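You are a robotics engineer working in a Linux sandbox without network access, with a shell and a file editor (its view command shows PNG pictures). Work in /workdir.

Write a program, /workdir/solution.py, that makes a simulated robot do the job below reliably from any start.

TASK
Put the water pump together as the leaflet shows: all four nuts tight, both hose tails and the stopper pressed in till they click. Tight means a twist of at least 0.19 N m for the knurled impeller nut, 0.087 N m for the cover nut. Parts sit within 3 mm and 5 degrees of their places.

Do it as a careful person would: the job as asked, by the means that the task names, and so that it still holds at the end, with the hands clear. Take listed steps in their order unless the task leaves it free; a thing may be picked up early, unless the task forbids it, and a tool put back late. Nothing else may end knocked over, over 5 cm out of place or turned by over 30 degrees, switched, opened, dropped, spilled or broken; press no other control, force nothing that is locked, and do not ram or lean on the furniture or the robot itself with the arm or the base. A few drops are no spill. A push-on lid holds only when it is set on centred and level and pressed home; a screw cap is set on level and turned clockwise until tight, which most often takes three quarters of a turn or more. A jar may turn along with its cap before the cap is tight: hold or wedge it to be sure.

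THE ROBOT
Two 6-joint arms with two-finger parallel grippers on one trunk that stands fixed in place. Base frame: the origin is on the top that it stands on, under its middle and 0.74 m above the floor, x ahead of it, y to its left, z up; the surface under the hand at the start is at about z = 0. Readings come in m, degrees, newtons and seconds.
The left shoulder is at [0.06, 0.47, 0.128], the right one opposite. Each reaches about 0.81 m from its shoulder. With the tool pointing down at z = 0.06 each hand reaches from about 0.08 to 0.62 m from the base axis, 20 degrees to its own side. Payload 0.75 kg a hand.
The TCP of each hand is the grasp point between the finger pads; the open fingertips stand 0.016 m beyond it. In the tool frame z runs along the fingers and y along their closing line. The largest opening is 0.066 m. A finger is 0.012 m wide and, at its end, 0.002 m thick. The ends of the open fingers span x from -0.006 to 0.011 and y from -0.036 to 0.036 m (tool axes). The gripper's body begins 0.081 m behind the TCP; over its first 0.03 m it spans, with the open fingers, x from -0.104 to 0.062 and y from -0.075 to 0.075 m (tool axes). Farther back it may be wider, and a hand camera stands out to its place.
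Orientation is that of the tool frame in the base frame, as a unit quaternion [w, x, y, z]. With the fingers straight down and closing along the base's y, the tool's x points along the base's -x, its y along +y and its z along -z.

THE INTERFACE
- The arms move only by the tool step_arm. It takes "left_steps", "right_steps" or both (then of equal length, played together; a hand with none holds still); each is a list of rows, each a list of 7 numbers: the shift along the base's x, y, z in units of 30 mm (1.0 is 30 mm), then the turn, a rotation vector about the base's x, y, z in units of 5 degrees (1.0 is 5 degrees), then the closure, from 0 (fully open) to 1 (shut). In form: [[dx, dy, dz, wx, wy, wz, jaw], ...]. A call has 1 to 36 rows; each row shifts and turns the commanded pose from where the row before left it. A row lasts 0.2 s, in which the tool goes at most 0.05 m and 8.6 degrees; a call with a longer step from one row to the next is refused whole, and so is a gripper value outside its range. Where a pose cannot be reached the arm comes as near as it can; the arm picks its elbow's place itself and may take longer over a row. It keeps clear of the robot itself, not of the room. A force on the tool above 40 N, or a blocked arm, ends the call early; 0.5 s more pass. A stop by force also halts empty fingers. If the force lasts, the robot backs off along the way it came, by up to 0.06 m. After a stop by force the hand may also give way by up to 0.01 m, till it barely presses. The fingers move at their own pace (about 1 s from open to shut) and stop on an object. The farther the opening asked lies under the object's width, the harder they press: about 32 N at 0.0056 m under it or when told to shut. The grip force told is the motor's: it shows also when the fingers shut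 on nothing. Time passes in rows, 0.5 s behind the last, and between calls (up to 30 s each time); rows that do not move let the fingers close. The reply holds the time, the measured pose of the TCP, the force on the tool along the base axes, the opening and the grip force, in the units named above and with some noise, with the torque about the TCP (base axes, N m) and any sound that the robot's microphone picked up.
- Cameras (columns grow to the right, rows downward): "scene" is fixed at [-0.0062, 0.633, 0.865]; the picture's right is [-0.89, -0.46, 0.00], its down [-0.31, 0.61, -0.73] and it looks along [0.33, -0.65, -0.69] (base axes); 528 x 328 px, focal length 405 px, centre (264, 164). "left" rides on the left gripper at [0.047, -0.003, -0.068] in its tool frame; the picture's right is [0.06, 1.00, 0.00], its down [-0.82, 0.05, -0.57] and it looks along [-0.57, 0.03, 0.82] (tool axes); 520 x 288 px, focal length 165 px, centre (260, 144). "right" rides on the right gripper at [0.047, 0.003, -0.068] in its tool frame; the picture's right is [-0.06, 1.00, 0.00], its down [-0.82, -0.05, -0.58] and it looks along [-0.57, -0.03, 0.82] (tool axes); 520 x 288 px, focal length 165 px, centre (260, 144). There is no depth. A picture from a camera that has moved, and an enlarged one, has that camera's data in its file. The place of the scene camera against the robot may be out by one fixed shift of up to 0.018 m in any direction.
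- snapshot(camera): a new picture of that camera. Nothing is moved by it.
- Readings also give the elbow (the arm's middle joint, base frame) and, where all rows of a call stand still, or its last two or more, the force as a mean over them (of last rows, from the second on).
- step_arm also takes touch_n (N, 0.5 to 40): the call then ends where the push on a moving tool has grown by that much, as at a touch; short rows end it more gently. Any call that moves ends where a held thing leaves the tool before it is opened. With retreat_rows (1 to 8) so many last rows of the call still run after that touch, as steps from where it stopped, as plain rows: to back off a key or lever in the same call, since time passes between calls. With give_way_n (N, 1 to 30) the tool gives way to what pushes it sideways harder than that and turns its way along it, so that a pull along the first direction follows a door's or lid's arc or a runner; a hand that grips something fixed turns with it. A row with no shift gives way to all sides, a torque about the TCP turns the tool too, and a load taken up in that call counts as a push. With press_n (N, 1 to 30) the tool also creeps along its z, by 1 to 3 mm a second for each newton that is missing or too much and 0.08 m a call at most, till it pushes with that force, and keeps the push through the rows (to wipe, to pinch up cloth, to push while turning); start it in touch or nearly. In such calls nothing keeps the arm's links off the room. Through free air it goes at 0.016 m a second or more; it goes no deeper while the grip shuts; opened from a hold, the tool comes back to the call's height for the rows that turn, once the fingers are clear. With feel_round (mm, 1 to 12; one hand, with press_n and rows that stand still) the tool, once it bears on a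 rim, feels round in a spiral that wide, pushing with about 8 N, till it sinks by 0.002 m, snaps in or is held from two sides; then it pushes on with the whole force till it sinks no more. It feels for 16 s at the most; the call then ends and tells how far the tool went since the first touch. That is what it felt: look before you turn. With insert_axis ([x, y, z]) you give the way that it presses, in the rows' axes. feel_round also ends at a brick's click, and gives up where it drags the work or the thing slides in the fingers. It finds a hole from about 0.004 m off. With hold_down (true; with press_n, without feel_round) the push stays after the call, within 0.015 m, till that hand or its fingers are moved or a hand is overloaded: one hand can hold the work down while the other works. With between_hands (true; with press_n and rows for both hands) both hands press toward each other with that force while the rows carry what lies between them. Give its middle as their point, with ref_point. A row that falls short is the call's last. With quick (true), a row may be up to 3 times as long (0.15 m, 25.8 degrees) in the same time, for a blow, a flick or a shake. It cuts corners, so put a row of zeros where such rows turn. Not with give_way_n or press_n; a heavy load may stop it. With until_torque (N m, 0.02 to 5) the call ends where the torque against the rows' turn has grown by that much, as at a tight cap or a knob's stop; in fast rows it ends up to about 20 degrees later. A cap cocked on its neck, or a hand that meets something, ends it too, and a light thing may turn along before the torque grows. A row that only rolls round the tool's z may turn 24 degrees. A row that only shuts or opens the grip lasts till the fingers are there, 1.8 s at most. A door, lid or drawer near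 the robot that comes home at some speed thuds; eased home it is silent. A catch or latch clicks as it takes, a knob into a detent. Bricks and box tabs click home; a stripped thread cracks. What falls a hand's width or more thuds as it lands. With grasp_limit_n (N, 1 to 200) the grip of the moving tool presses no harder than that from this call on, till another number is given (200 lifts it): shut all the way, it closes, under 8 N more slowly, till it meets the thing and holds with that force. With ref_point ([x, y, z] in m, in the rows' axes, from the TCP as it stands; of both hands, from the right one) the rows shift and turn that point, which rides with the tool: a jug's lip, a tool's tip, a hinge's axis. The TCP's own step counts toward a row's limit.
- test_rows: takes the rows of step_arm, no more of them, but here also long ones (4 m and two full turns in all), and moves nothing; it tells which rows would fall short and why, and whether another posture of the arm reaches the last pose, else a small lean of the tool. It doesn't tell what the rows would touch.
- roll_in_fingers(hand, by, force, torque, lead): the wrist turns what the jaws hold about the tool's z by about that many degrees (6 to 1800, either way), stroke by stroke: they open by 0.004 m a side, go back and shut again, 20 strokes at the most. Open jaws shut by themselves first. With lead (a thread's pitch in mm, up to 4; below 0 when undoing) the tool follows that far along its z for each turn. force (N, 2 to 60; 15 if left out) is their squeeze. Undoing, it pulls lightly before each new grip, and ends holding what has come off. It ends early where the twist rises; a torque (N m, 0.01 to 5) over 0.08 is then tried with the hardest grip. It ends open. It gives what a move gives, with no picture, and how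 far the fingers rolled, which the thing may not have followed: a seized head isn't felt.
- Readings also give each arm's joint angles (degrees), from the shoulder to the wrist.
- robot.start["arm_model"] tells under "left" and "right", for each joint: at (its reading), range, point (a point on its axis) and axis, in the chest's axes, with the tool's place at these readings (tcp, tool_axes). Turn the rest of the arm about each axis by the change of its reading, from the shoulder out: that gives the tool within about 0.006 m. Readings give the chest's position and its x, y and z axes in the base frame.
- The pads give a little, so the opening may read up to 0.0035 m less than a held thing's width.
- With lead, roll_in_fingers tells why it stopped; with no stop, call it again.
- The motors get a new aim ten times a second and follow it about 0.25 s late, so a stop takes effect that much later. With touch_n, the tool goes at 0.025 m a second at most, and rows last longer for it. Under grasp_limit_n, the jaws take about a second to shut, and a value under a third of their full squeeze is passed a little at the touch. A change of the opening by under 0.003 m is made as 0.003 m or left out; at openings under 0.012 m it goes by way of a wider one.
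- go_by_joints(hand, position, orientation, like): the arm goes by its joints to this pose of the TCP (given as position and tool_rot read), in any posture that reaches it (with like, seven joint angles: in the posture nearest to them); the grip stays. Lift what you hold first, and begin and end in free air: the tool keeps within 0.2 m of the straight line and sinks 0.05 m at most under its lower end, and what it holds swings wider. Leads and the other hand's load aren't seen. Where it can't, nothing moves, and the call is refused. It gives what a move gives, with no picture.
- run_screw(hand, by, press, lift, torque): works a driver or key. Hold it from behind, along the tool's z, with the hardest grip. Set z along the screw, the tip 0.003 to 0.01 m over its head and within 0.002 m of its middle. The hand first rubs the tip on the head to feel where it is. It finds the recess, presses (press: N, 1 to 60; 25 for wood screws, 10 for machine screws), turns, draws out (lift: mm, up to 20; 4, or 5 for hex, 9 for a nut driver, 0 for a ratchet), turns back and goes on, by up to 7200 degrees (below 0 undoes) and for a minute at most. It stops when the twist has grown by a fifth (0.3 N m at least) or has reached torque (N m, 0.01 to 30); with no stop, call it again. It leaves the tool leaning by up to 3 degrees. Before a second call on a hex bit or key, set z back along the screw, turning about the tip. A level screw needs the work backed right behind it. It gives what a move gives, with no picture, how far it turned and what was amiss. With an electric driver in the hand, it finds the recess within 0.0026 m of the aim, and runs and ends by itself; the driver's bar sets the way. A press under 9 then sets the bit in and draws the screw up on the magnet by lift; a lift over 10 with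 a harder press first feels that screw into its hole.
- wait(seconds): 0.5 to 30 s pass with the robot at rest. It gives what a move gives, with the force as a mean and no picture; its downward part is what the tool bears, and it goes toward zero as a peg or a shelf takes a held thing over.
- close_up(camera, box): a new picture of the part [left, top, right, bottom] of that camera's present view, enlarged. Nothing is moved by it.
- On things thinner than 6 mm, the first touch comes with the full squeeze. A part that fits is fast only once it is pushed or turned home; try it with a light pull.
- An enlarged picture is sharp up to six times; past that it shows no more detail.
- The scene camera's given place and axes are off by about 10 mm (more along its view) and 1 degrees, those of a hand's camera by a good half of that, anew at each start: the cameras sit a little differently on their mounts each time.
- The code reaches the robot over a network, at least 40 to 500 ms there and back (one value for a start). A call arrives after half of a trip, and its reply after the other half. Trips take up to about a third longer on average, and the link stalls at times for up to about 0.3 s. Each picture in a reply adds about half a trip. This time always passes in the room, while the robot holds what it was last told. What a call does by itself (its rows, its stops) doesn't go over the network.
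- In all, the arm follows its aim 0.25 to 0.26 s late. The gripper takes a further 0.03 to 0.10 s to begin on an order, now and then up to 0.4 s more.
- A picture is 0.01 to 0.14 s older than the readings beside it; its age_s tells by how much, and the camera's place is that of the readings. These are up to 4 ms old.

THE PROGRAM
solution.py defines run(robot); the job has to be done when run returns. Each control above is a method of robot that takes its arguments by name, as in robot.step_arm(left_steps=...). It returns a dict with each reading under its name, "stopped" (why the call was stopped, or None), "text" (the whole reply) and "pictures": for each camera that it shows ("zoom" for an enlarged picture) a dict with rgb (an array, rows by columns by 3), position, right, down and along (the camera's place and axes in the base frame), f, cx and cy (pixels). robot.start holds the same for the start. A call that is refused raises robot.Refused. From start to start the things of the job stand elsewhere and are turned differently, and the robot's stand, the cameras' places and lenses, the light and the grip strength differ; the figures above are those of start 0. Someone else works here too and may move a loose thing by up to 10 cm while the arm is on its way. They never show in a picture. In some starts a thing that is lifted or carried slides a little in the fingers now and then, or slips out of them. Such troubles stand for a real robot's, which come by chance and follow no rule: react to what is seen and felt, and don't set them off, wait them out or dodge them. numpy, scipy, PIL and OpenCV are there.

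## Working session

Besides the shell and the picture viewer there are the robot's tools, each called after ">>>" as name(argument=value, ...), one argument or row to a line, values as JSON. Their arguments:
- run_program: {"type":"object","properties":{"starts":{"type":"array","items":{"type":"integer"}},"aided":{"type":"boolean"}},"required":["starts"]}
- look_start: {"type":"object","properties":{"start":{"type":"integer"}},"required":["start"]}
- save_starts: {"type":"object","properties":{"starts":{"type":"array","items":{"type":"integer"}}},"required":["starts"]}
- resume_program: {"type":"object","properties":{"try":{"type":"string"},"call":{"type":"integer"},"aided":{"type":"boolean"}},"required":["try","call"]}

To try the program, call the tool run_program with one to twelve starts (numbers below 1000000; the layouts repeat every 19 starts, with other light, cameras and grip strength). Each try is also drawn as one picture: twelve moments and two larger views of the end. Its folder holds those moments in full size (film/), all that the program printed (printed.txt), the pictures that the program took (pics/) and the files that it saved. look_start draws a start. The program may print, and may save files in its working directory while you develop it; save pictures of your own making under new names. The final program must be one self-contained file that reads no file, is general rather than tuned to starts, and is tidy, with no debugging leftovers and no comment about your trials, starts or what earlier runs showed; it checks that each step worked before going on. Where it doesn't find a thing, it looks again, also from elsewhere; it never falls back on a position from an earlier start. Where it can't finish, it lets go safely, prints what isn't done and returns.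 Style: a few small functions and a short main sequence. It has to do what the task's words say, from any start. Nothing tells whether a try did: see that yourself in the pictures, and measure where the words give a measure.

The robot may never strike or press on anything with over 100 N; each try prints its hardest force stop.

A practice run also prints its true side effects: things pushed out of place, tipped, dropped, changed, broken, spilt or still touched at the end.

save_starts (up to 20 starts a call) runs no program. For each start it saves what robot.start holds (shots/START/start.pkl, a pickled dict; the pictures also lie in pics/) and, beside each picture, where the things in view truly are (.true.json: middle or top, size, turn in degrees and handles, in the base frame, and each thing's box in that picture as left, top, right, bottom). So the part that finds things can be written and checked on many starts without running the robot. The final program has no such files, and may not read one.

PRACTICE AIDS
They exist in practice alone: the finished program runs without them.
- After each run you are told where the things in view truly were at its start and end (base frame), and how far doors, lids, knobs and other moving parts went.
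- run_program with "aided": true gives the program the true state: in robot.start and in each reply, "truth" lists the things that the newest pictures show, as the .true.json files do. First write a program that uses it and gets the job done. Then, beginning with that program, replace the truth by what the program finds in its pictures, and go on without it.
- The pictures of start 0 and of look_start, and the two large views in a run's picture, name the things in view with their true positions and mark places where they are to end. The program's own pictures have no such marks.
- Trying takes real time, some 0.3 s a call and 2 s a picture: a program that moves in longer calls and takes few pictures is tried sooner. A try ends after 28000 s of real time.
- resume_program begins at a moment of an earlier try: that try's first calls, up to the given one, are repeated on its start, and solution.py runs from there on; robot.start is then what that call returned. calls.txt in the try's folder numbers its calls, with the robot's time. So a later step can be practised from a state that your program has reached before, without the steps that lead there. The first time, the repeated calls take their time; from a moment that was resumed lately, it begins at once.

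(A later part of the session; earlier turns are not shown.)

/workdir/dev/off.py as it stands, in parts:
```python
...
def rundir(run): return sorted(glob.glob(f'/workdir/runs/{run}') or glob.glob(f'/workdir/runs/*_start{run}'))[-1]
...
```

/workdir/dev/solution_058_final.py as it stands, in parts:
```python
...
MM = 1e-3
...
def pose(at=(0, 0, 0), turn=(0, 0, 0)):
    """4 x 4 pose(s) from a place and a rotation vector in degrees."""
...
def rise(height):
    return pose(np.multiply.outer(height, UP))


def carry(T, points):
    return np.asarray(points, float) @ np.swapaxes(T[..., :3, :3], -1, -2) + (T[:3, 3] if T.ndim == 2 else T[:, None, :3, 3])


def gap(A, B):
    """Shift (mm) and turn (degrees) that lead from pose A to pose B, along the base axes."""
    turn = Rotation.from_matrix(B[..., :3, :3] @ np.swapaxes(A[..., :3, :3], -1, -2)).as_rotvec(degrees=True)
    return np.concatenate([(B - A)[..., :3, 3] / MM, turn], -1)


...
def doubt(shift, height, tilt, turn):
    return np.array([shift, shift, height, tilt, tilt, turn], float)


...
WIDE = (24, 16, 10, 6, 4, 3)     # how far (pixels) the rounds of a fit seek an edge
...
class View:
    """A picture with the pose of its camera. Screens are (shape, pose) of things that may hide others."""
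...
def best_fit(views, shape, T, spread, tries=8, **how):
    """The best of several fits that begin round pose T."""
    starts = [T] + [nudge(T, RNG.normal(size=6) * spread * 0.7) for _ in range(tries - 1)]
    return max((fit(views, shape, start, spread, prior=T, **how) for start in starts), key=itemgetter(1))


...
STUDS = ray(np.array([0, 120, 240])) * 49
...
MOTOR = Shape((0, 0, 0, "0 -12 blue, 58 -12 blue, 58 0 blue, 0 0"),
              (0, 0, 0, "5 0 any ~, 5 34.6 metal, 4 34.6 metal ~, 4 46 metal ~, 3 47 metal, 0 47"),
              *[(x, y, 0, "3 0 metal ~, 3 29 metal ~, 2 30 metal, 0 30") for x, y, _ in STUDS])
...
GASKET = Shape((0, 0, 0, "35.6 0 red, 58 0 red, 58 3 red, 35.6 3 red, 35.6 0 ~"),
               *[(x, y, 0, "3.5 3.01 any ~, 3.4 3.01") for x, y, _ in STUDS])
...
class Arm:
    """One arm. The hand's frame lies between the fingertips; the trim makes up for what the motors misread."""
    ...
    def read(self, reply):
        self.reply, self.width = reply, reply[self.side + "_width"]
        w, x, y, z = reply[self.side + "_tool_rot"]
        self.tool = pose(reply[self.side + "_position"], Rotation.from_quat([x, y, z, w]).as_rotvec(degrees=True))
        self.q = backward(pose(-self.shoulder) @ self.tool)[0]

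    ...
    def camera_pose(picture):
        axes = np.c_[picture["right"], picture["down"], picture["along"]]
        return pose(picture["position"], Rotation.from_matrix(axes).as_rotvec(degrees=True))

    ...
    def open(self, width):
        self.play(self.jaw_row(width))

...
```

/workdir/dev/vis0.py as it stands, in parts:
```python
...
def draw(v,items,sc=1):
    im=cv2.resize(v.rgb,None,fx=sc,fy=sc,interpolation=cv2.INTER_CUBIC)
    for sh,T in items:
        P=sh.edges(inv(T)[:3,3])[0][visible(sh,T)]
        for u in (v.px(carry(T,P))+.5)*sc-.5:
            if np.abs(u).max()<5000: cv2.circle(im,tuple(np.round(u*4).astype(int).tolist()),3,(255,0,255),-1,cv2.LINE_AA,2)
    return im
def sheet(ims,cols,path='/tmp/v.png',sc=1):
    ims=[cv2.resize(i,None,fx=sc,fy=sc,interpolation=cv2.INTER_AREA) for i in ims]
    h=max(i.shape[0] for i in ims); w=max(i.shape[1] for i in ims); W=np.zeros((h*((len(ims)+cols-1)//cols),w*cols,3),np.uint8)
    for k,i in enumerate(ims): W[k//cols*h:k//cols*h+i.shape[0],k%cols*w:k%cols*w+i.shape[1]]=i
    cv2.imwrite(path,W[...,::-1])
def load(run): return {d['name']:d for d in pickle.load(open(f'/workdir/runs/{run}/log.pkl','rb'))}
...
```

>>> run_program(
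  starts=[312,313,314,315,316,317,318,319,320,321,322,323],
)

```text
start 312: the program ran to its end; ended at 2943 s after 1273 calls; force stops 0; side effects: none; picture: runs/058_start312/film.png
truly, at the start (base frame, m): ceramic seal ring middle [0.236, 0.354, 0.014], turned -104.0 degrees; sprung shaft seal middle [0.442, 0.267, 0.019], turned 15.0 degrees; brass impeller middle [0.154, 0.101, 0.019], turned 118.0 degrees; pump gasket middle [0.35, 0.245, 0.026], turned -90.0 degrees; pump cover middle [0.348, -0.358, 0.045], turned 108.0 degrees; inlet strainer middle [0.123, 0.028, 0.012], turned 95.0 degrees; knurled impeller nut middle [0.239, 0.144, 0.018], turned 103.0 degrees; cover nut middle [0.303, -0.104, 0.017], turned -173.0 degrees; cover nut middle [0.23, -0.103, 0.017], turned -174.0 degrees; black hose tail middle [0.162, -0.067, 0.026], turned -78.0 degrees; orange hose tail middle [0.285, -0.21, 0.026], turned 93.0 degrees; priming stopper middle [0.418, -0.059, 0.019], turned 112.0 degrees; pump motor middle [0.28, 0.0, 0.098], turned -90.0 degrees; gasket rest middle [0.35, 0.245, 0.018], turned -90.0 degrees; pump leaflet middle [0.594, 0.13, 0.145], turned -90.0 degrees; pump work board middle [0.425, 0.0, 0.006], turned -90.0 degrees
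truly, at the end (base frame, m): ceramic seal ring middle [0.281, 0.0, 0.141], turned 67.0 degrees; sprung shaft seal middle [0.281, 0.001, 0.153], turned 11.0 degrees; pump gasket middle [0.279, 0.001, 0.138], turned -90.0 degrees; pump cover middle [0.28, 0.001, 0.174], turned -90.0 degrees; inlet strainer middle [0.28, 0.019, 0.234], turned 149.0 degrees; knurled impeller nut middle [0.28, 0.0, 0.179], turned 162.0 degrees; cover nut middle [0.256, -0.042, 0.157], turned -117.0 degrees; cover nut middle [0.256, 0.043, 0.157], turned 167.0 degrees; cover nut middle [0.329, 0.0, 0.157], turned -70.0 degrees; black hose tail middle [0.28, 0.019, 0.217], turned 147.0 degrees; orange hose tail middle [0.28, -0.016, 0.217], turned -89.0 degrees; priming stopper middle [0.304, 0.001, 0.207], turned -110.0 degrees; gasket rest middle [0.35, 0.245, 0.018], turned -90.0 degrees

start 313: the program ran to its end; ended at 2925 s after 1315 calls; force stops 0; side effects: none; picture: runs/058_start313/film.png
truly, at the start (base frame, m): ceramic seal ring middle [0.208, 0.035, 0.016], turned 29.0 degrees; sprung shaft seal middle [0.187, 0.12, 0.012], turned 56.0 degrees; brass impeller middle [0.22, 0.419, 0.019], turned 29.0 degrees; pump gasket middle [0.4, 0.395, 0.026], turned -90.0 degrees; pump cover middle [0.294, -0.219, 0.043], turned 93.0 degrees; inlet strainer middle [0.461, 0.146, 0.028], turned -2.0 degrees; knurled impeller nut middle [0.207, 0.181, 0.018], turned 30.0 degrees; cover nut middle [0.319, 0.24, 0.017], turned -175.0 degrees; cover nut middle [0.283, 0.059, 0.017], turned -176.0 degrees; cover nut middle [0.421, 0.156, 0.017], turned -176.0 degrees; black hose tail middle [0.389, -0.091, 0.026], turned -149.0 degrees; orange hose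 tail middle [0.217, -0.114, 0.026], turned 144.0 degrees; priming stopper middle [0.234, 0.133, 0.019], turned -122.0 degrees; gasket rest middle [0.4, 0.395, 0.018], turned -90.0 degrees; pump leaflet middle [0.644, 0.28, 0.145], turned -90.0 degrees; pump motor middle [0.33, 0.15, 0.098], turned -90.0 degrees
truly, at the end (base frame, m): pump gasket middle [0.332, 0.149, 0.138], turned 150.0 degrees; pump cover middle [0.33, 0.151, 0.174], turned -89.0 degrees; inlet strainer middle [0.331, 0.168, 0.234], turned 38.0 degrees; cover nut middle [0.38, 0.15, 0.157], turned 0.0 degrees; cover nut middle [0.306, 0.107, 0.157], turned -45.0 degrees; black hose tail middle [0.33, 0.168, 0.217], turned 86.0 degrees; orange hose tail middle [0.331, 0.133, 0.217], turned -49.0 degrees; priming stopper middle [0.354, 0.151, 0.207], turned 165.0 degrees; gasket rest middle [0.4, 0.395, 0.018], turned -90.0 degrees; pump motor middle [0.331, 0.15, 0.098], turned -90.0 degrees

start 314: the program ran to its end; ended at 2772 s after 1270 calls; force stops 0; side effects: none; picture: runs/058_start314/film.png
truly, at the start (base frame, m): ceramic seal ring middle [0.308, -0.236, 0.016], turned 131.0 degrees; sprung shaft seal middle [0.48, 0.02, 0.019], turned 0.0 degrees; brass impeller middle [0.278, 0.268, 0.019], turned -14.0 degrees; pump gasket middle [0.4, 0.195, 0.026], turned -90.0 degrees; pump cover middle [0.362, -0.37, 0.046], turned -83.0 degrees; inlet strainer middle [0.29, 0.197, 0.028], turned 8.0 degrees; knurled impeller nut middle [0.241, 0.101, 0.018], turned -17.0 degrees; cover nut middle [0.334, 0.044, 0.017], turned -175.0 degrees; cover nut middle [0.185, -0.004, 0.005], turned -117.0 degrees; cover nut middle [0.216, -0.093, 0.017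], turned -176.0 degrees; black hose tail middle [0.374, -0.226, 0.026], turned 158.0 degrees; orange hose tail middle [0.22, -0.284, 0.026], turned 139.0 degrees; priming stopper middle [0.276, -0.163, 0.019], turned -128.0 degrees; pump motor middle [0.33, -0.05, 0.098], turned -90.0 degrees; gasket rest middle [0.4, 0.195, 0.018], turned -90.0 degrees; nut driver middle [0.5, -0.25, 0.027], turned -90.0 degrees
truly, at the end (base frame, m): ceramic seal ring middle [0.33, -0.05, 0.141], turned -79.0 degrees; sprung shaft seal middle [0.33, -0.049, 0.153], turned 9.0 degrees; brass impeller middle [0.33, -0.05, 0.166], turned 46.0 degrees; pump gasket middle [0.329, -0.049, 0.138], turned 150.0 degrees; pump cover middle [0.33, -0.049, 0.174], turned -90.0 degrees; inlet strainer middle [0.33, -0.032, 0.234], turned -78.0 degrees; knurled impeller nut middle [0.33, -0.05, 0.179], turned -66.0 degrees; cover nut middle [0.306, -0.007, 0.157], turned 136.0 degrees; cover nut middle [0.306, -0.092, 0.157], turned 158.0 degrees; black hose tail middle [0.33, -0.031, 0.217], turned 178.0 degrees; orange hose tail middle [0.33, -0.066, 0.217], turned -117.0 degrees; priming stopper middle [0.354, -0.049, 0.207], turned -173.0 degrees

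start 315: the program ran to its end; ended at 2417 s after 1143 calls; force stops 1, the hardest at 41 N; side effects: none; picture: runs/058_start315/film.png
truly, at the start (base frame, m): ceramic seal ring middle [0.33, -0.135, 0.016], turned 39.0 degrees; sprung shaft seal middle [0.441, 0.254, 0.019], turned -77.0 degrees; brass impeller middle [0.14, 0.299, 0.016], turned -159.0 degrees; pump gasket middle [0.35, 0.245, 0.026], turned -90.0 degrees; pump cover middle [0.301, -0.307, 0.046], turned 0.0 degrees; inlet strainer middle [0.401, 0.114, 0.028], turned 7.0 degrees; knurled impeller nut middle [0.196, -0.146, 0.018], turned -10.0 degrees; cover nut middle [0.182, -0.093, 0.017], turned -175.0 degrees; cover nut middle [0.138, -0.23, 0.005], turned 141.0 degrees; black hose tail middle [0.214, -0.295, 0.026], turned 1.0 degrees; orange hose tail middle [0.243, -0.19, 0.026], turned 36.0 degrees; priming stopper middle [0.303, -0.212, 0.019], turned 136.0 degrees; pump motor middle [0.28, 0.0, 0.098], turned -90.0 degrees; nut driver middle [0.45, -0.2, 0.027], turned -90.0 degrees; gasket rest middle [0.35, 0.245, 0.018], turned -90.0 degrees; pump work board middle [0.425, 0.0, 0.006], turned -90.0 degrees
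truly, at the end (base frame, m): sprung shaft seal middle [0.281, 0.0, 0.153], turned 160.0 degrees; pump gasket middle [0.28, 0.0, 0.138], turned -90.0 degrees; pump cover middle [0.28, 0.001, 0.174], turned -90.0 degrees; inlet strainer middle [0.28, 0.019, 0.234], turned 38.0 degrees; cover nut middle [0.256, -0.042, 0.157], turned -172.0 degrees; cover nut middle [0.329, 0.0, 0.157], turned -159.0 degrees; black hose tail middle [0.28, 0.019, 0.217], turned -169.0 degrees; orange hose tail middle [0.28, -0.016, 0.217], turned -103.0 degrees; priming stopper middle [0.304, 0.001, 0.207], turned -57.0 degrees; gasket rest middle [0.35, 0.245, 0.018], turned -90.0 degrees

start 316: the program ran to its end; ended at 3121 s after 1364 calls; force stops 0; side effects: none; picture: runs/058_start316/film.png
truly, at the start (base frame, m): ceramic seal ring middle [0.137, 0.315, 0.004], turned -56.0 degrees; sprung shaft seal middle [0.173, -0.102, 0.019], turned 162.0 degrees; brass impeller middle [0.141, 0.199, 0.016], turned 115.0 degrees; pump gasket middle [0.35, 0.195, 0.026], turned -90.0 degrees; pump cover middle [0.328, -0.318, 0.046], turned -95.0 degrees; inlet strainer middle [0.252, 0.15, 0.028], turned -149.0 degrees; knurled impeller nut middle [0.28, 0.312, 0.012], turned 173.0 degrees; cover nut middle [0.196, -0.299, 0.017], turned -175.0 degrees; cover nut middle [0.315, -0.412, 0.005], turned -150.0 degrees; black hose tail middle [0.119, -0.007, 0.014], turned -166.0 degrees; orange hose tail middle [0.13, -0.318, 0.015], turned -127.0 degrees; priming stopper middle [0.363, -0.207, 0.019], turned 169.0 degrees; pump motor middle [0.28, -0.05, 0.098], turned -90.0 degrees; gasket rest middle [0.35, 0.195, 0.018], turned -90.0 degrees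; pump work board middle [0.425, -0.05, 0.006], turned -90.0 degrees; nut driver middle [0.45, -0.25, 0.027], turned -90.0 degrees
truly, at the end (base frame, m): ceramic seal ring middle [0.281, -0.049, 0.141], turned 29.0 degrees; sprung shaft seal middle [0.28, -0.049, 0.153], turned -100.0 degrees; brass impeller middle [0.28, -0.049, 0.166], turned -125.0 degrees; pump gasket middle [0.28, -0.049, 0.138], turned 30.0 degrees; pump cover middle [0.279, -0.05, 0.174], turned -90.0 degrees; inlet strainer middle [0.28, -0.033, 0.234], turned 132.0 degrees; knurled impeller nut middle [0.281, -0.049, 0.179], turned -17.0 degrees; cover nut middle [0.256, -0.092, 0.157], turned -171.0 degrees; black hose tail middle [0.28, -0.032, 0.217], turned -60.0 degrees; orange hose tail middle [0.28, -0.067, 0.217], turned -16.0 degrees; priming stopper middle [0.304, -0.05, 0.207], turned -96.0 degrees; nut driver middle [0.45, -0.25, 0.027], turned -90.0 degrees; gasket rest middle [0.35, 0.195, 0.018], turned -90.0 degrees

start 317: the program ran to its end; ended at 2664 s after 1221 calls; force stops 0; side effects: none; picture: runs/058_start317/film.png
truly, at the start (base frame, m): ceramic seal ring middle [0.217, -0.14, 0.016], turned -28.0 degrees; sprung shaft seal middle [0.39, 0.174, 0.019], turned -117.0 degrees; brass impeller middle [0.165, 0.32, 0.019], turned -18.0 degrees; pump gasket middle [0.35, 0.295, 0.026], turned -90.0 degrees; pump cover middle [0.35, -0.205, 0.046], turned -90.0 degrees; inlet strainer middle [0.137, 0.199, 0.016], turned -129.0 degrees; knurled impeller nut middle [0.44, 0.114, 0.018], turned 158.0 degrees; cover nut middle [0.407, 0.029, 0.017], turned -176.0 degrees; cover nut middle [0.296, -0.109, 0.017], turned -177.0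 degrees; black hose tail middle [0.383, -0.055, 0.026], turned -69.0 degrees; orange hose tail middle [0.159, -0.274, 0.026], turned 49.0 degrees; pump motor middle [0.28, 0.05, 0.098], turned -90.0 degrees; nut driver middle [0.45, -0.15, 0.027], turned -90.0 degrees; gasket rest middle [0.35, 0.295, 0.018], turned -90.0 degrees; pump work board middle [0.425, 0.05, 0.006], turned -90.0 degrees; pump leaflet middle [0.594, 0.18, 0.145], turned -90.0 degrees
truly, at the end (base frame, m): ceramic seal ring middle [0.28, 0.05, 0.141], turned 46.0 degrees; sprung shaft seal middle [0.281, 0.049, 0.153], turned -89.0 degrees; brass impeller middle [0.28, 0.05, 0.166], turned -145.0 degrees; pump gasket middle [0.281, 0.05, 0.138], turned 150.0 degrees; pump cover middle [0.28, 0.051, 0.174], turned -91.0 degrees; inlet strainer middle [0.28, 0.069, 0.234], turned -9.0 degrees; knurled impeller nut middle [0.28, 0.05, 0.179], turned -102.0 degrees; cover nut middle [0.329, 0.05, 0.157], turned -88.0 degrees; cover nut middle [0.256, 0.007, 0.157], turned 120.0 degrees; cover nut middle [0.256, 0.092, 0.157], turned 108.0 degrees; black hose tail middle [0.28, 0.068, 0.217], turned -134.0 degrees; orange hose tail middle [0.28, 0.033, 0.217], turned -140.0 degrees; priming stopper middle [0.304, 0.051, 0.207], turned -60.0 degrees; gasket rest middle [0.35, 0.295, 0.018], turned -90.0 degrees

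start 318: the program ran to its end; ended at 3396 s after 1254 calls; force stops 0; side effects: none; picture: runs/058_start318/film.png
truly, at the start (base frame, m): ceramic seal ring middle [0.266, 0.172, 0.016], turned -84.0 degrees; sprung shaft seal middle [0.329, 0.19, 0.019], turned 179.0 degrees; brass impeller middle [0.14, 0.34, 0.016], turned 164.0 degrees; pump gasket middle [0.35, 0.295, 0.026], turned -90.0 degrees; pump cover middle [0.346, -0.222, 0.046], turned 19.0 degrees; inlet strainer middle [0.212, 0.347, 0.028], turned 36.0 degrees; knurled impeller nut middle [0.223, -0.121, 0.018], turned 97.0 degrees; cover nut middle [0.169, -0.131, 0.017], turned -176.0 degrees; cover nut middle [0.432, 0.036, 0.017], turned -176.0 degrees; cover nut middle [0.18, 0.125, 0.017], turned -175.0 degrees; black hose tail middle [0.403, 0.17, 0.026], turned -17.0 degrees; orange hose tail middle [0.435, 0.083, 0.026], turned -29.0 degrees; priming stopper middle [0.352, -0.123, 0.019], turned 134.0 degrees; pump motor middle [0.28, 0.05, 0.098], turned -90.0 degrees; gasket rest middle [0.35, 0.295, 0.018], turned -90.0 degrees; pump leaflet middle [0.594, 0.18, 0.145], turned -90.0 degrees
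truly, at the end (base frame, m): ceramic seal ring middle [0.282, 0.048, 0.141], turned -83.0 degrees; sprung shaft seal middle [0.281, 0.048, 0.153], turned -67.0 degrees; pump gasket middle [0.28, 0.049, 0.138], turned 150.0 degrees; pump cover middle [0.28, 0.049, 0.174], turned -90.0 degrees; inlet strainer middle [0.28, 0.067, 0.234], turned 115.0 degrees; cover nut middle [0.33, 0.049, 0.157], turned -76.0 degrees; cover nut middle [0.257, 0.006, 0.157], turned 126.0 degrees; black hose tail middle [0.28, 0.067, 0.217], turned 146.0 degrees; orange hose tail middle [0.28, 0.032, 0.217], turned -63.0 degrees; priming stopper middle [0.304, 0.049, 0.207], turned -137.0 degrees; gasket rest middle [0.35, 0.295, 0.018], turned -90.0 degrees

start 319: the program ran to its end; ended at 4298 s after 1966 calls; force stops 0; side effects: none; picture: runs/058_start319/film.png
truly, at the start (base frame, m): ceramic seal ring middle [0.38, 0.055, 0.016], turned -166.0 degrees; sprung shaft seal middle [0.214, 0.29, 0.019], turned -88.0 degrees; brass impeller middle [0.234, 0.221, 0.019], turned -34.0 degrees; pump gasket middle [0.4, 0.195, 0.026], turned -90.0 degrees; pump cover middle [0.302, -0.336, 0.046], turned -112.0 degrees; inlet strainer middle [0.217, -0.12, 0.028], turned -15.0 degrees; knurled impeller nut middle [0.468, 0.074, 0.018], turned 55.0 degrees; cover nut middle [0.185, 0.017, 0.005], turned 107.0 degrees; black hose tail middle [0.182, -0.174, 0.015], turned 129.0 degrees; orange hose tail middle [0.466, -0.049, 0.026], turned -174.0 degrees; priming stopper middle [0.435, -0.39, 0.019], turned -119.0 degrees; pump motor middle [0.33, -0.05, 0.098], turned -90.0 degrees; nut driver middle [0.5, -0.25, 0.027], turned -90.0 degrees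; pump work board middle [0.475, -0.05, 0.006], turned -90.0 degrees; gasket rest middle [0.4, 0.195, 0.018], turned -90.0 degrees
truly, at the end (base frame, m): ceramic seal ring middle [0.335, -0.048, 0.141], turned -125.0 degrees; brass impeller middle [0.335, -0.047, 0.166], turned -111.0 degrees; pump gasket middle [0.335, -0.023, 0.165], turned -179.0 degrees; pump cover middle [0.289, -0.34, 0.046], turned -113.0 degrees; inlet strainer middle [0.218, -0.119, 0.028], turned -15.0 degrees; knurled impeller nut middle [0.335, -0.047, 0.179], turned 1.0 degrees; cover nut middle [0.455, -0.148, 0.017], turned 179.0 degrees; cover nut middle [0.185, 0.017, 0.005], turned 107.0 degrees; black hose tail middle [0.181, -0.174, 0.015], turned 129.0 degrees; orange hose tail middle [0.466, -0.054, 0.026], turned -174.0 degrees; priming stopper middle [0.436, -0.389, 0.019], turned -119.0 degrees
Stopped, as the cover does not go on. Not done: cover, cover nut 1, cover nut 2, cover nut 3, stopper, black hose tail, orange hose tail, strainer.

start 320: the program ran to its end; ended at 3053 s after 1282 calls; force stops 1, the hardest at 40 N; side effects: none; picture: runs/058_start320/film.png
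truly, at the start (base frame, m): ceramic seal ring middle [0.476, 0.221, 0.016], turned 48.0 degrees; sprung shaft seal middle [0.208, -0.013, 0.019], turned -90.0 degrees; brass impeller middle [0.263, 0.405, 0.017], turned 26.0 degrees; pump gasket middle [0.4, 0.295, 0.026], turned -90.0 degrees; pump cover middle [0.189, -0.25, 0.045], turned -3.0 degrees; inlet strainer middle [0.332, 0.432, 0.012], turned -174.0 degrees; knurled impeller nut middle [0.47, 0.067, 0.018], turned 40.0 degrees; cover nut middle [0.237, 0.187, 0.017], turned -177.0 degrees; cover nut middle [0.465, -0.005, 0.017], turned -176.0 degrees; cover nut middle [0.318, -0.236, 0.017], turned -176.0 degrees; black hose tail middle [0.431, 0.148, 0.026], turned -102.0 degrees; orange hose tail middle [0.453, -0.117, 0.026], turned -107.0 degrees; priming stopper middle [0.442, -0.071, 0.019], turned 60.0 degrees; pump motor middle [0.33, 0.05, 0.098], turned -90.0 degrees; gasket rest middle [0.4, 0.295, 0.018], turned -90.0 degrees; pump work board middle [0.475, 0.05, 0.006], turned -90.0 degrees
truly, at the end (base frame, m): ceramic seal ring middle [0.33, 0.05, 0.141], turned 61.0 degrees; sprung shaft seal middle [0.331, 0.05, 0.153], turned -113.0 degrees; brass impeller middle [0.33, 0.05, 0.166], turned -137.0 degrees; pump gasket middle [0.33, 0.051, 0.138], turned -91.0 degrees; pump cover middle [0.33, 0.051, 0.174], turned -90.0 degrees; inlet strainer middle [0.33, 0.069, 0.234], turned 144.0 degrees; knurled impeller nut middle [0.33, 0.05, 0.179], turned 4.0 degrees; cover nut middle [0.306, 0.093, 0.157], turned 69.0 degrees; cover nut middle [0.306, 0.008, 0.157], turned 127.0 degrees; cover nut middle [0.379, 0.05, 0.157], turned -102.0 degrees; black hose tail middle [0.33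, 0.069, 0.217], turned 176.0 degrees; orange hose tail middle [0.33, 0.034, 0.217], turned -138.0 degrees; priming stopper middle [0.354, 0.051, 0.207], turned -151.0 degrees; gasket rest middle [0.4, 0.295, 0.018], turned -90.0 degrees

start 321: the program ran to its end; ended at 2641 s after 1171 calls; force stops 0; side effects: none; picture: runs/058_start321/film.png
truly, at the start (base frame, m): ceramic seal ring middle [0.318, -0.148, 0.016], turned 128.0 degrees; sprung shaft seal middle [0.138, 0.084, 0.012], turned -70.0 degrees; brass impeller middle [0.431, 0.128, 0.019], turned 172.0 degrees; pump gasket middle [0.35, 0.245, 0.026], turned -90.0 degrees; pump cover middle [0.212, -0.33, 0.046], turned 68.0 degrees; inlet strainer middle [0.166, -0.069, 0.028], turned -11.0 degrees; knurled impeller nut middle [0.16, 0.214, 0.018], turned -68.0 degrees; cover nut middle [0.236, 0.159, 0.017], turned -174.0 degrees; cover nut middle [0.268, 0.12, 0.017], turned -174.0 degrees; cover nut middle [0.437, -0.028, 0.017], turned -175.0 degrees; black hose tail middle [0.334, -0.218, 0.026], turned 140.0 degrees; orange hose tail middle [0.392, 0.007, 0.026], turned 158.0 degrees; priming stopper middle [0.394, -0.123, 0.019], turned 178.0 degrees; pump motor middle [0.28, 0.0, 0.098], turned -90.0 degrees; gasket rest middle [0.35, 0.245, 0.018], turned -90.0 degrees; pump work board middle [0.425, 0.0, 0.006], turned -90.0 degrees
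truly, at the end (base frame, m): ceramic seal ring middle [0.28, 0.001, 0.141], turned 39.0 degrees; brass impeller middle [0.281, 0.001, 0.166], turned 111.0 degrees; pump gasket middle [0.281, 0.002, 0.138], turned 150.0 degrees; pump cover middle [0.279, 0.002, 0.174], turned -90.0 degrees; inlet strainer middle [0.28, 0.02, 0.234], turned -60.0 degrees; knurled impeller nut middle [0.28, 0.001, 0.179], turned 134.0 degrees; cover nut middle [0.329, 0.001, 0.157], turned 46.0 degrees; cover nut middle [0.256, -0.042, 0.157], turned 166.0 degrees; cover nut middle [0.256, 0.043, 0.157], turned -145.0 degrees; black hose tail middle [0.28, 0.019, 0.217], turned -168.0 degrees; orange hose tail middle [0.279, -0.016, 0.217], turned 13.0 degrees; priming stopper middle [0.304, 0.002, 0.207], turned -152.0 degrees; gasket rest middle [0.35, 0.245, 0.018], turned -90.0 degrees

start 322: the program ran to its end; ended at 3577 s after 1445 calls; force stops 1, the hardest at 40 N; side effects: none; picture: runs/058_start322/film.png
truly, at the start (base frame, m): ceramic seal ring middle [0.435, 0.074, 0.016], turned 15.0 degrees; sprung shaft seal middle [0.325, 0.132, 0.019], turned 107.0 degrees; brass impeller middle [0.238, 0.321, 0.019], turned 43.0 degrees; pump gasket middle [0.35, 0.245, 0.026], turned -90.0 degrees; pump cover middle [0.35, -0.255, 0.046], turned -90.0 degrees; inlet strainer middle [0.164, -0.11, 0.028], turned -5.0 degrees; knurled impeller nut middle [0.142, -0.021, 0.012], turned -94.0 degrees; cover nut middle [0.416, -0.133, 0.017], turned -177.0 degrees; cover nut middle [0.229, -0.251, 0.017], turned -176.0 degrees; cover nut middle [0.45, -0.036, 0.017], turned -176.0 degrees; black hose tail middle [0.153, -0.23, 0.026], turned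 151.0 degrees; orange hose tail middle [0.37, 0.106, 0.026], turned 6.0 degrees; priming stopper middle [0.265, -0.254, 0.019], turned -165.0 degrees; pump motor middle [0.28, 0.0, 0.098], turned -90.0 degrees; gasket rest middle [0.35, 0.245, 0.018], turned -90.0 degrees; nut driver middle [0.45, -0.2, 0.027], turned -90.0 degrees
truly, at the end (base frame, m): ceramic seal ring middle [0.28, 0.0, 0.141], turned 3.0 degrees; sprung shaft seal middle [0.281, 0.0, 0.153], turned 149.0 degrees; brass impeller middle [0.28, 0.0, 0.166], turned 148.0 degrees; pump gasket middle [0.28, -0.001, 0.138], turned -89.0 degrees; pump cover middle [0.281, 0.0, 0.174], turned -91.0 degrees; inlet strainer middle [0.281, 0.018, 0.234], turned 59.0 degrees; cover nut middle [0.329, 0.0, 0.157], turned -70.0 degrees; cover nut middle [0.256, -0.042, 0.157], turned 76.0 degrees; black hose tail middle [0.281, 0.017, 0.217], turned -164.0 degrees; orange hose tail middle [0.281, -0.018, 0.217], turned 168.0 degrees; priming stopper middle [0.305, -0.001, 0.207], turned -57.0 degrees; gasket rest middle [0.35, 0.245, 0.018], turned -90.0 degrees

start 323: the program ran to its end; ended at 3051 s after 1406 calls; force stops 0; side effects: none; picture: runs/058_start323/film.png
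truly, at the start (base frame, m): ceramic seal ring middle [0.312, 0.094, 0.016], turned -84.0 degrees; sprung shaft seal middle [0.438, 0.002, 0.019], turned -85.0 degrees; brass impeller middle [0.202, 0.141, 0.019], turned 12.0 degrees; pump gasket middle [0.4, 0.095, 0.026], turned -90.0 degrees; pump cover middle [0.364, -0.424, 0.046], turned -46.0 degrees; inlet strainer middle [0.369, -0.277, 0.028], turned 25.0 degrees; knurled impeller nut middle [0.48, -0.179, 0.018], turned 180.0 degrees; cover nut middle [0.282, 0.016, 0.017], turned -177.0 degrees; cover nut middle [0.422, -0.238, 0.017], turned -177.0 degrees; cover nut middle [0.495, -0.133, 0.017], turned -176.0 degrees; black hose tail middle [0.17, -0.347, 0.014], turned 62.0 degrees; orange hose tail middle [0.491, -0.069, 0.026], turned 33.0 degrees; priming stopper middle [0.203, -0.145, 0.019], turned 133.0 degrees; pump motor middle [0.33, -0.15, 0.098], turned -90.0 degrees; pump work board middle [0.475, -0.15, 0.006], turned -90.0 degrees; nut driver middle [0.5, -0.35, 0.027], turned -90.0 degrees
truly, at the end (base frame, m): ceramic seal ring middle [0.331, -0.149, 0.141], turned -117.0 degrees; sprung shaft seal middle [0.331, -0.149, 0.153], turned -118.0 degrees; pump gasket middle [0.33, -0.15, 0.138], turned -90.0 degrees; pump cover middle [0.331, -0.149, 0.174], turned -90.0 degrees; inlet strainer middle [0.331, -0.13, 0.234], turned -4.0 degrees; cover nut middle [0.38, -0.149, 0.157], turned -51.0 degrees; cover nut middle [0.306, -0.107, 0.157], turned 152.0 degrees; cover nut middle [0.306, -0.192, 0.157], turned -89.0 degrees; black hose tail middle [0.331, -0.131, 0.217], turned -129.0 degrees; orange hose tail middle [0.331, -0.166, 0.217], turned -104.0 degrees; nut driver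 middle [0.5, -0.35, 0.027], turned -90.0 degrees; pump motor middle [0.331, -0.149, 0.098], turned -90.0 degrees
```

```bash
cd /workdir; cat dev/endcheck.py | cut -c1-240; cat dev/fp.py | cut -c1-200; ls runs/058_start319 runs/058_start319/film; ls runs/058_start319/pics | wc -l; ls -la --time-style=full-iso runs/058_start3*/film.png | cut -c25-120; sed -n 700,712p runs/058_start319/calls.txt | cut -c1-200
```

```text
_install2=install
def endcheck(bench,nut):
    inspect(bench,nut)
    arm, middle, stroke = stroke_plan(bench, nut)
    arm.open(nut.width + 0.015)
    home = close_in(bench, arm, nut, middle)
    arm.open(nut.width + PLAY + 0.002)
    arm.arrive(home, within=0.7)
    def yaw():
        m=carry(nut.place,nut.shape.middle); _view(arm,m,.02)
        c=[t for t in D.truth if t['name']==TN[nut.name.rstrip('123 ')] and norm(m-t['centre'])<.025]
        return c[0]['yaw'] if c else np.nan
    y0=yaw(); turned=stroke/2
    for k in range(2):
        arm.play(new_grip(arm,nut,turned),grasp_limit_n=200); s=f'{arm.twist*100:.0f}/{(y0-yaw()+90)%360-90:.0f}'
        for turned in range(5,31,5):
            tw=turn(arm,nut,arm.roll_rows(5),200); s+=f' {tw*100:.0f}/{(y0-yaw()+90)%360-90:.0f}'
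            if creep(arm)>4 or tw>nut.thread.twist*2.2: break
        LOG('CHECK',nut.name,s)
    arm.play(arm.jaw_row(nut.width + PLAY) + arm.roll_rows(stroke / 2 - turned))
    arm.glide(rise(0.035) @ home, 5)
def install(b,th,*a):
    _install2(b,th,*a)
    if th.name=='cover nut 3':
        for nut in b.things[6:8]:
            D.n0=D.n
            try: endcheck(b,nut)
            except Failed: clear_both(b,a[0])
# fp.py run cols scale n n n-m ...  : montage of a final run's own pictures
import sys,glob,cv2,numpy as np,os
d=sorted(glob.glob(f'/workdir/runs/*_start{sys.argv[1]}'))[-1]; cols,scale=int(sys.argv[2]),float(sys.argv[3])
have={int(os.path.basename(f).split('_')[0]):f for f in glob.glob(d+'/pics/*_zoom.png')}; ims=[]
for a in sys.argv[4:]:
    lo,hi,*st=(list(map(int,a.split('-')))*2)[:3 if a.count('-')==2 else 2]
    for n in [n for n in sorted(have) if lo<=n<=hi][::(st or [1])[0]]:
        im=cv2.resize(cv2.imread(have[n]),(int(520*scale),int(288*scale)),interpolation=cv2.INTER_AREA); cv2.putText(im,str(n),(2,12),0,.45,(0,255,255),1); ims.append(im)
ims+=[ims[0]*0]*(-len(ims)%cols)
cv2.imwrite('/tmp/v.png',np.vstack([np.hstack(ims[i:i+cols]) for i in range(0,len(ims),cols)])); print(len(ims))
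runs/058_start319:
calls.txt
film
film.png
pics
printed.txt
solution.py

runs/058_start319/film:
00_0s.png
01_97s.png
02_184s.png
03_381s.png
04_739s.png
05_1123s.png
06_1384s.png
07_1894s.png
08_2585s.png
09_3345s.png
10_3708s.png
11_4298s.png
408
 1940246 1970-01-01 00:00:00.000000000 +0000 runs/058_start312/film.png
 1794562 1970-01-01 00:00:00.000000000 +0000 runs/058_start313/film.png
 1697668 1970-01-01 00:00:00.000000000 +0000 runs/058_start314/film.png
 1803549 1970-01-01 00:00:00.000000000 +0000 runs/058_start315/film.png
 1848581 1970-01-01 00:00:00.000000000 +0000 runs/058_start316/film.png
 1702204 1970-01-01 00:00:00.000000000 +0000 runs/058_start317/film.png
 1835286 1970-01-01 00:00:00.000000000 +0000 runs/058_start318/film.png
 1850999 1970-01-01 00:00:00.000000000 +0000 runs/058_start319/film.png
 1891996 1970-01-01 00:00:00.000000000 +0000 runs/058_start320/film.png
 1822988 1970-01-01 00:00:00.000000000 +0000 runs/058_start321/film.png
 1833185 1970-01-01 00:00:00.000000000 +0000 runs/058_start322/film.png
 1901073 1970-01-01 00:00:00.000000000 +0000 runs/058_start323/film.png
700 1439.6 s step_arm
701 1442.6 s step_arm
702 1445.6 s step_arm
703 1448.5 s step_arm
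704 1449.9 s step_arm
705 1451.3 s step_arm
706 1452.7 s step_arm
707 1454.0 s step_arm
708 1456.0 s step_arm
709 1458.2 s step_arm
710 1460.7 s step_arm
711 1463.3 s step_arm
712 1465.9 s step_arm
```

View /workdir/runs/058_start319/film.png

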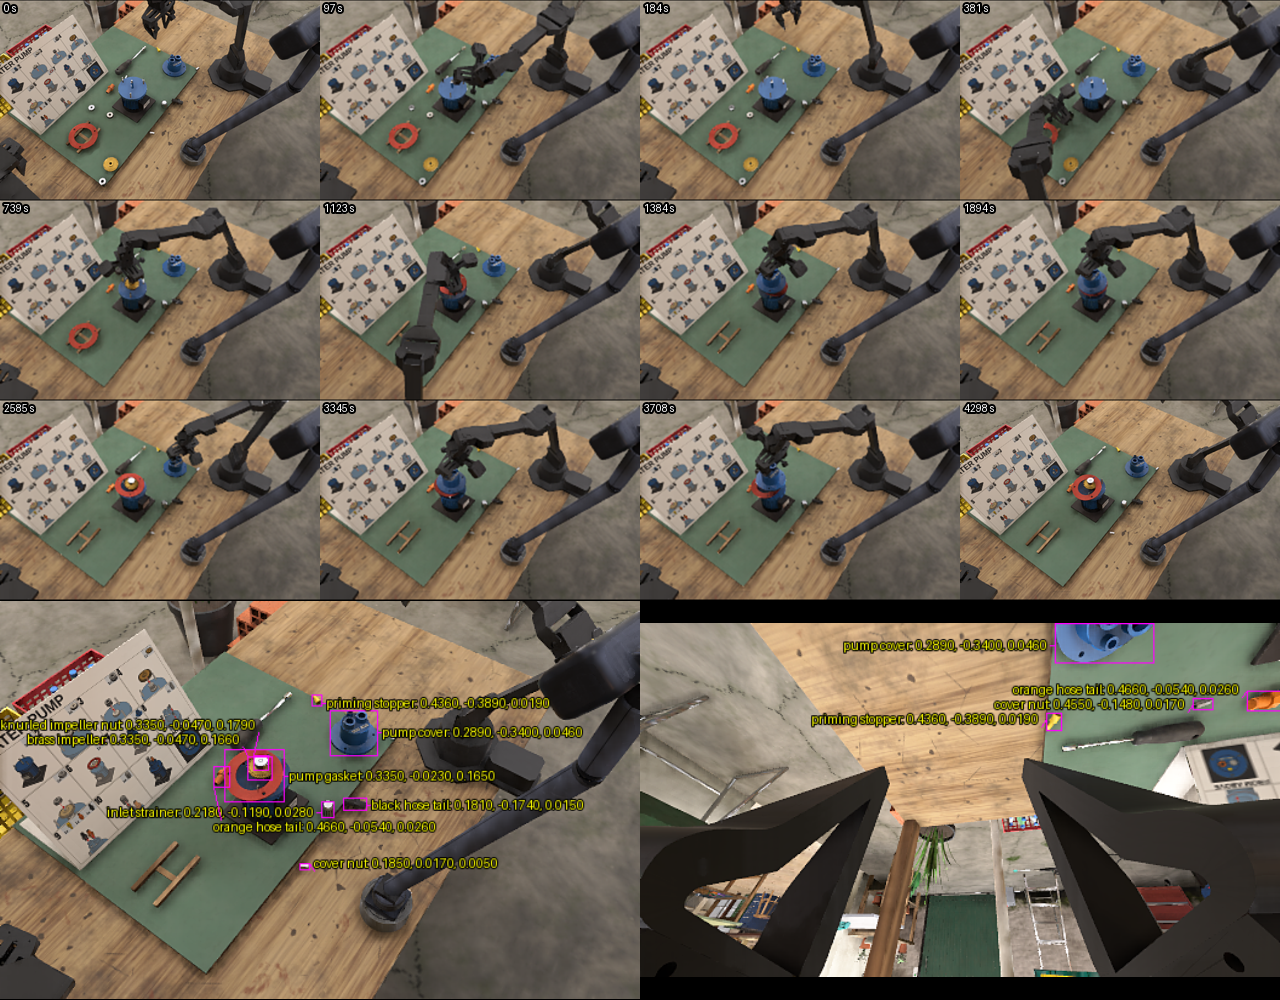

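```bash
cd /workdir && awk '$2>960 && $2<1400 && $4!="step_arm"' runs/058_start319/calls.txt | awk '{printf "%s(%d) ",$1,$2}'; a=$(awk '$2>1000{print $1; exit}' runs/058_start319/calls.txt); b=$(awk '$2>1330{print $1; exit}' runs/058_start319/calls.txt); echo; echo $a $b; python3 dev/fp.py 319 4 0.6 $a-$b; ls runs/058_start319/pics | head -5; cat runs/058_start319/pics/*_zoom.json 2>/dev/null | head -c 600
```

```text
509(1029) 510(1029) 569(1157) 571(1158) 572(1159) 638(1302) 639(1303) 653(1325) 655(1326) 656(1327) 661(1343) 662(1343) 664(1347) 669(1357) 671(1361) 674(1366) 
491 658
8
000_left.json
000_left.png
000_right.json
000_right.png
000_scene.json
{"position": [0.2698, 0.5631, 0.2705], "right": [-0.4725, 0.8813, -0.0091], "down": [0.6477, 0.3542, 0.6747], "along": [0.5978, 0.3128, -0.7381], "f": 319.3, "cx": 254.2, "cy": 188.6, "age_s": 0.038}{"position": [0.2698, 0.5632, 0.2705], "right": [-0.4724, 0.8813, -0.0088], "down": [0.6478, 0.3539, 0.6747], "along": [0.5977, 0.3131, -0.7381], "f": 370.3, "cx": 274.6, "cy": 171.0, "age_s": 0.03}{"position": [0.2663, -0.5652, 0.276], "right": [0.4739, 0.8805, 0.0105], "down": [0.6337, -0.3493, 0.6902], "along": [0.6115, -0.3204, -0.7235], "f": 320.2, "cx": 258.1, "cy": 190.7, "age_s": 0.033}{"po
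```

View /tmp/v.png

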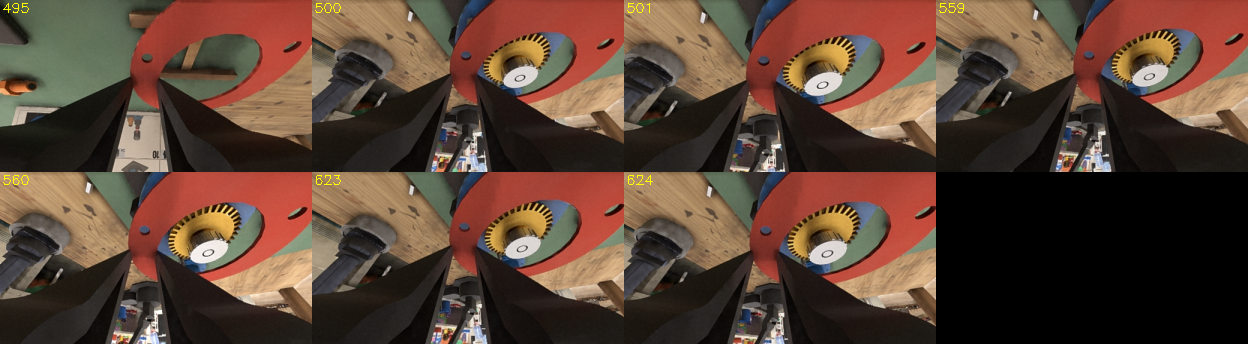

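```bash
cd /workdir && python3 dev/fp.py 319 3 0.8 630-668
```

```text
Traceback (most recent call last):
  File "/workdir/dev/fp.py", line 9, in <module>
    ims+=[ims[0]*0]*(-len(ims)%cols)
          ~~~^^^
IndexError: list index out of range
```

View /tmp/v.png

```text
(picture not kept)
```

```bash
cd /workdir && ls runs/058_start319/pics/*_zoom.png | sed 's/.*\///; s/_zoom.png//' | sort -n | tail -22 | tr '\n' ' '; echo; for s in 312 313 314 315 316 317 318 320 321 322 323; do echo -n "$s: "; ls runs/058_start$s/pics/*_zoom.png | sed 's/.*\///; s/_zoom.png//' | sort -n | tail -1; done; python3 - <<'E'
import cv2,numpy as np,glob
fs=sorted(glob.glob('/workdir/runs/058_start319/film/*'))[5:]
ims=[cv2.imread(f) for f in fs]; print(ims[0].shape)
h,w=ims[0].shape[:2]; cx,cy=int(w*.41),int(h*.43); r=int(w*.085)
ims=[cv2.resize(i[cy-r:cy+r,cx-r:cx+r],(330,330),interpolation=cv2.INTER_CUBIC) for i in ims]; ims.append(ims[0]*0)
cv2.imwrite('/tmp/v.png',np.vstack([np.hstack(ims[:4]),np.hstack(ims[4:])]))
E
sed -n 636,680p runs/058_start319/calls.txt | tr '\n' ';'
```

```text
1448 1489 1492 1585 1588 1653 1655 1659 1662 1667 1669 1672 1732 1736 1781 1784 1881 1884 1921 1924 1972 1975 
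312: 1337
313: 1381
314: 1335
315: 1205
316: 1432
317: 1288
318: 1324
320: 1348
321: 1235
322: 1514
323: 1472
(400, 640, 3)
636 1301.4 s step_arm;637 1302.8 s step_arm;638 1302.8 s close_up;639 1303.3 s close_up;640 1305.7 s step_arm;641 1308.2 s step_arm;642 1310.8 s step_arm;643 1313.4 s step_arm;644 1314.7 s step_arm;645 1316.1 s step_arm;646 1317.7 s step_arm;647 1318.4 s step_arm;648 1319.2 s step_arm;649 1321.0 s step_arm;650 1321.7 s step_arm;651 1322.5 s step_arm;652 1324.5 s step_arm;653 1325.3 s go_by_joints;654 1326.9 s step_arm;655 1326.9 s close_up;656 1327.2 s close_up;657 1328.8 s step_arm;658 1334.0 s step_arm;659 1341.9 s step_arm;660 1342.8 s step_arm;661 1343.6 s go_by_joints;662 1343.7 s close_up;663 1347.3 s step_arm;664 1347.4 s close_up;665 1350.5 s step_arm;666 1353.1 s step_arm;667 1354.7 s step_arm;668 1356.9 s step_arm;669 1357.0 s close_up;670 1361.4 s step_arm;671 1361.5 s close_up;672 1364.7 s step_arm;673 1366.1 s step_arm;674 1366.1 s close_up;675 1369.0 s step_arm;676 1372.0 s step_arm;677 1375.0 s step_arm;678 1377.9 s step_arm;679 1380.9 s step_arm;680 1383.9 s step_arm;
```

View /tmp/v.png

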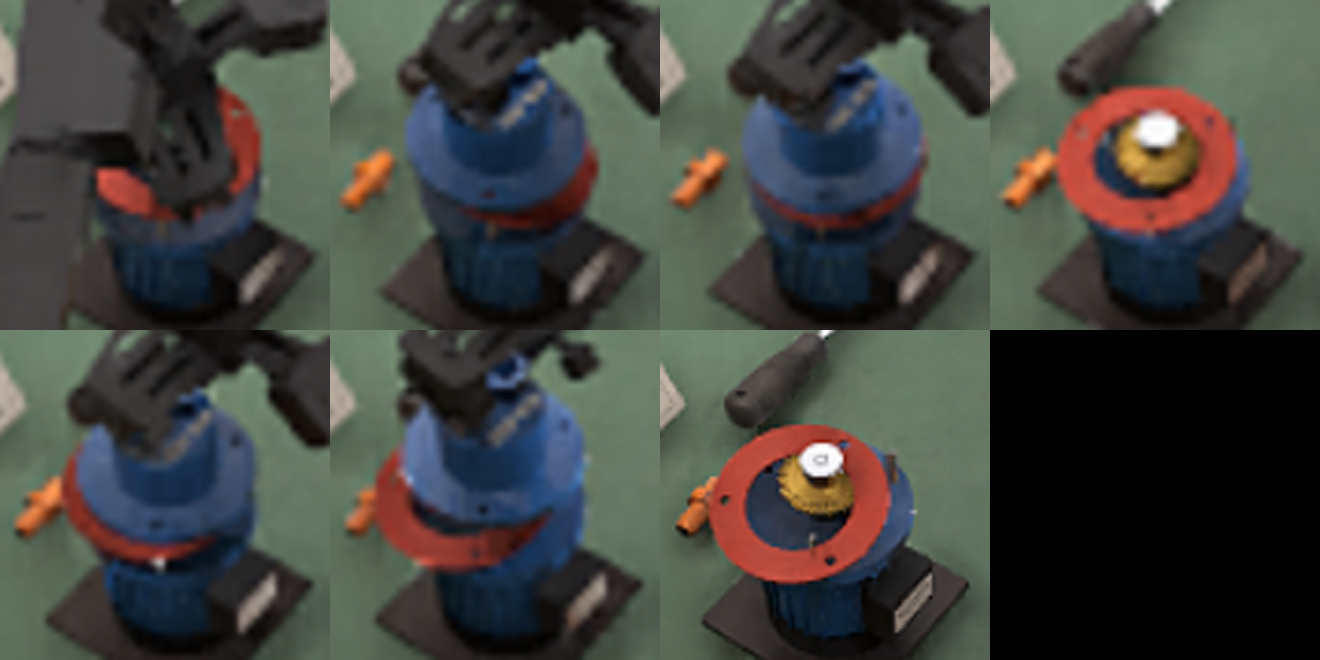

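```bash
cd /workdir && python3 dev/fp.py 319 3 0.8 670-735
```

```text
9
```

View /tmp/v.png

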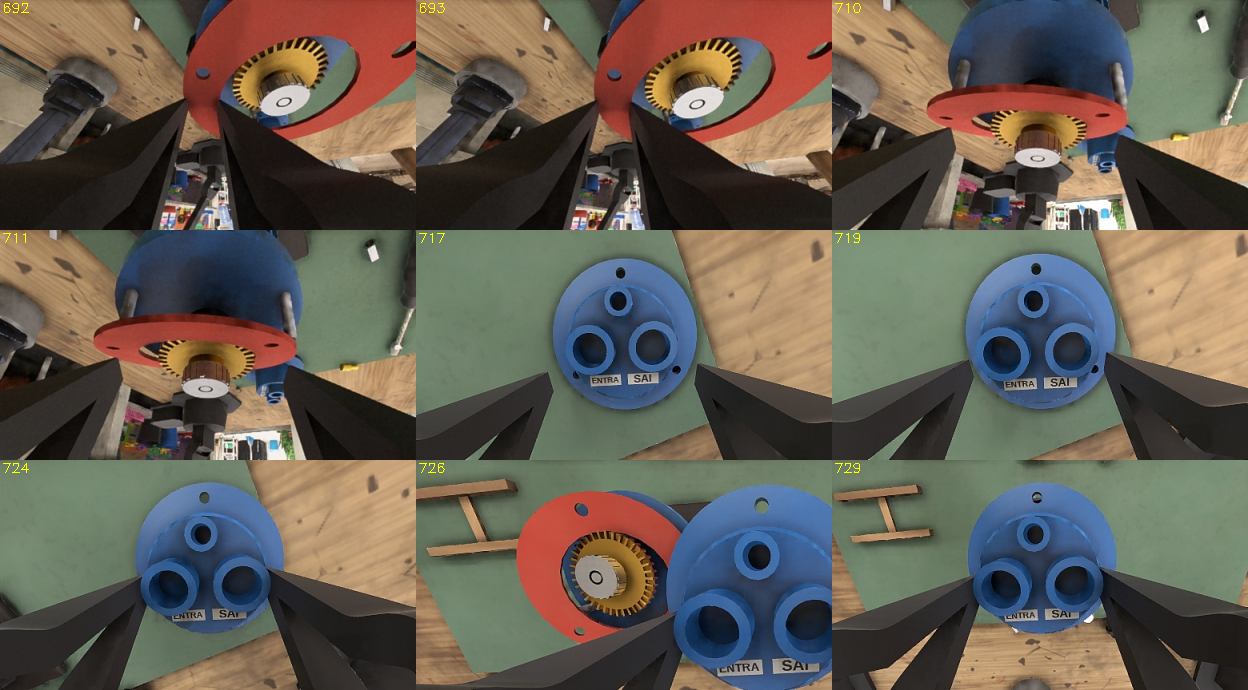

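```bash
cd /workdir && cat > /tmp/an.py <<'E'
exec(open('/workdir/dev/off.py').read())
import json
def pic(run,n):
    d=rundir(run)+'/pics/%03d_zoom'%n; p=json.load(open(d+'.json')); p['rgb']=cv2.imread(d+'.png')[...,::-1].copy()
    return View(p,Arm.camera_pose(p))
if __name__=='__main__':
    ims=[]
    for n in (710,711,726):
        v=pic('319',n); M0=pose([.33,-.05,.137])
        G,s=max((best_fit([v],GASKET,M0@rise(h),doubt(8,8,8,6),60,reaches=WIDE) for h in (.02,.03)),key=itemgetter(1))
        v.screens=[(GASKET,G)]
        M,sm=best_fit([v],MOTOR,M0,doubt(8,8,3,4),120,reaches=WIDE); v.screens=[]
        print(n,round(s,2),round(sm,2),'rel',gap(np.eye(4),inv(M)@G),'\n holes',(carry(inv(M)@G,STUDS*MM)/MM-STUDS).round(1).tolist())
        ims.append(draw(v,[(GASKET,G),(MOTOR,M)]))
    sheet(ims,2,sc=1.2)
E
OMP_NUM_THREADS=1 python3 /tmp/an.py; grep -hE "see_on_seat . (gasket|cover) [01]" runs/05[0-7]_start*/trace.txt | awk '{$1="";print}' | sort -k3,3 -k4,4n | cut -c14-90 | paste - - | column -t -s$'\t' | head -70
```

```text
710 0.36 0.4 rel [ 0.12  0.99 13.11  1.18 -2.82 -4.49] 
 holes [[-0.1, -2.9, 15.5], [3.5, 2.8, 12.9], [-3.1, 3.1, 11.0]]
711 0.32 0.4 rel [ 0.25  2.23 13.54  1.17 -1.86 -0.61] 
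 holes [[0.2, 1.7, 15.1], [0.7, 2.5, 13.6], [-0.2, 2.5, 11.9]]
726 0.5 0.42 rel [ -6.19   1.35  19.71  17.77 -10.19   2.21] 
 holes [[-7.0, 1.9, 28.5], [-8.5, -1.0, 28.0], [-3.0, 3.1, 2.6]]
bash: column: command not found
```

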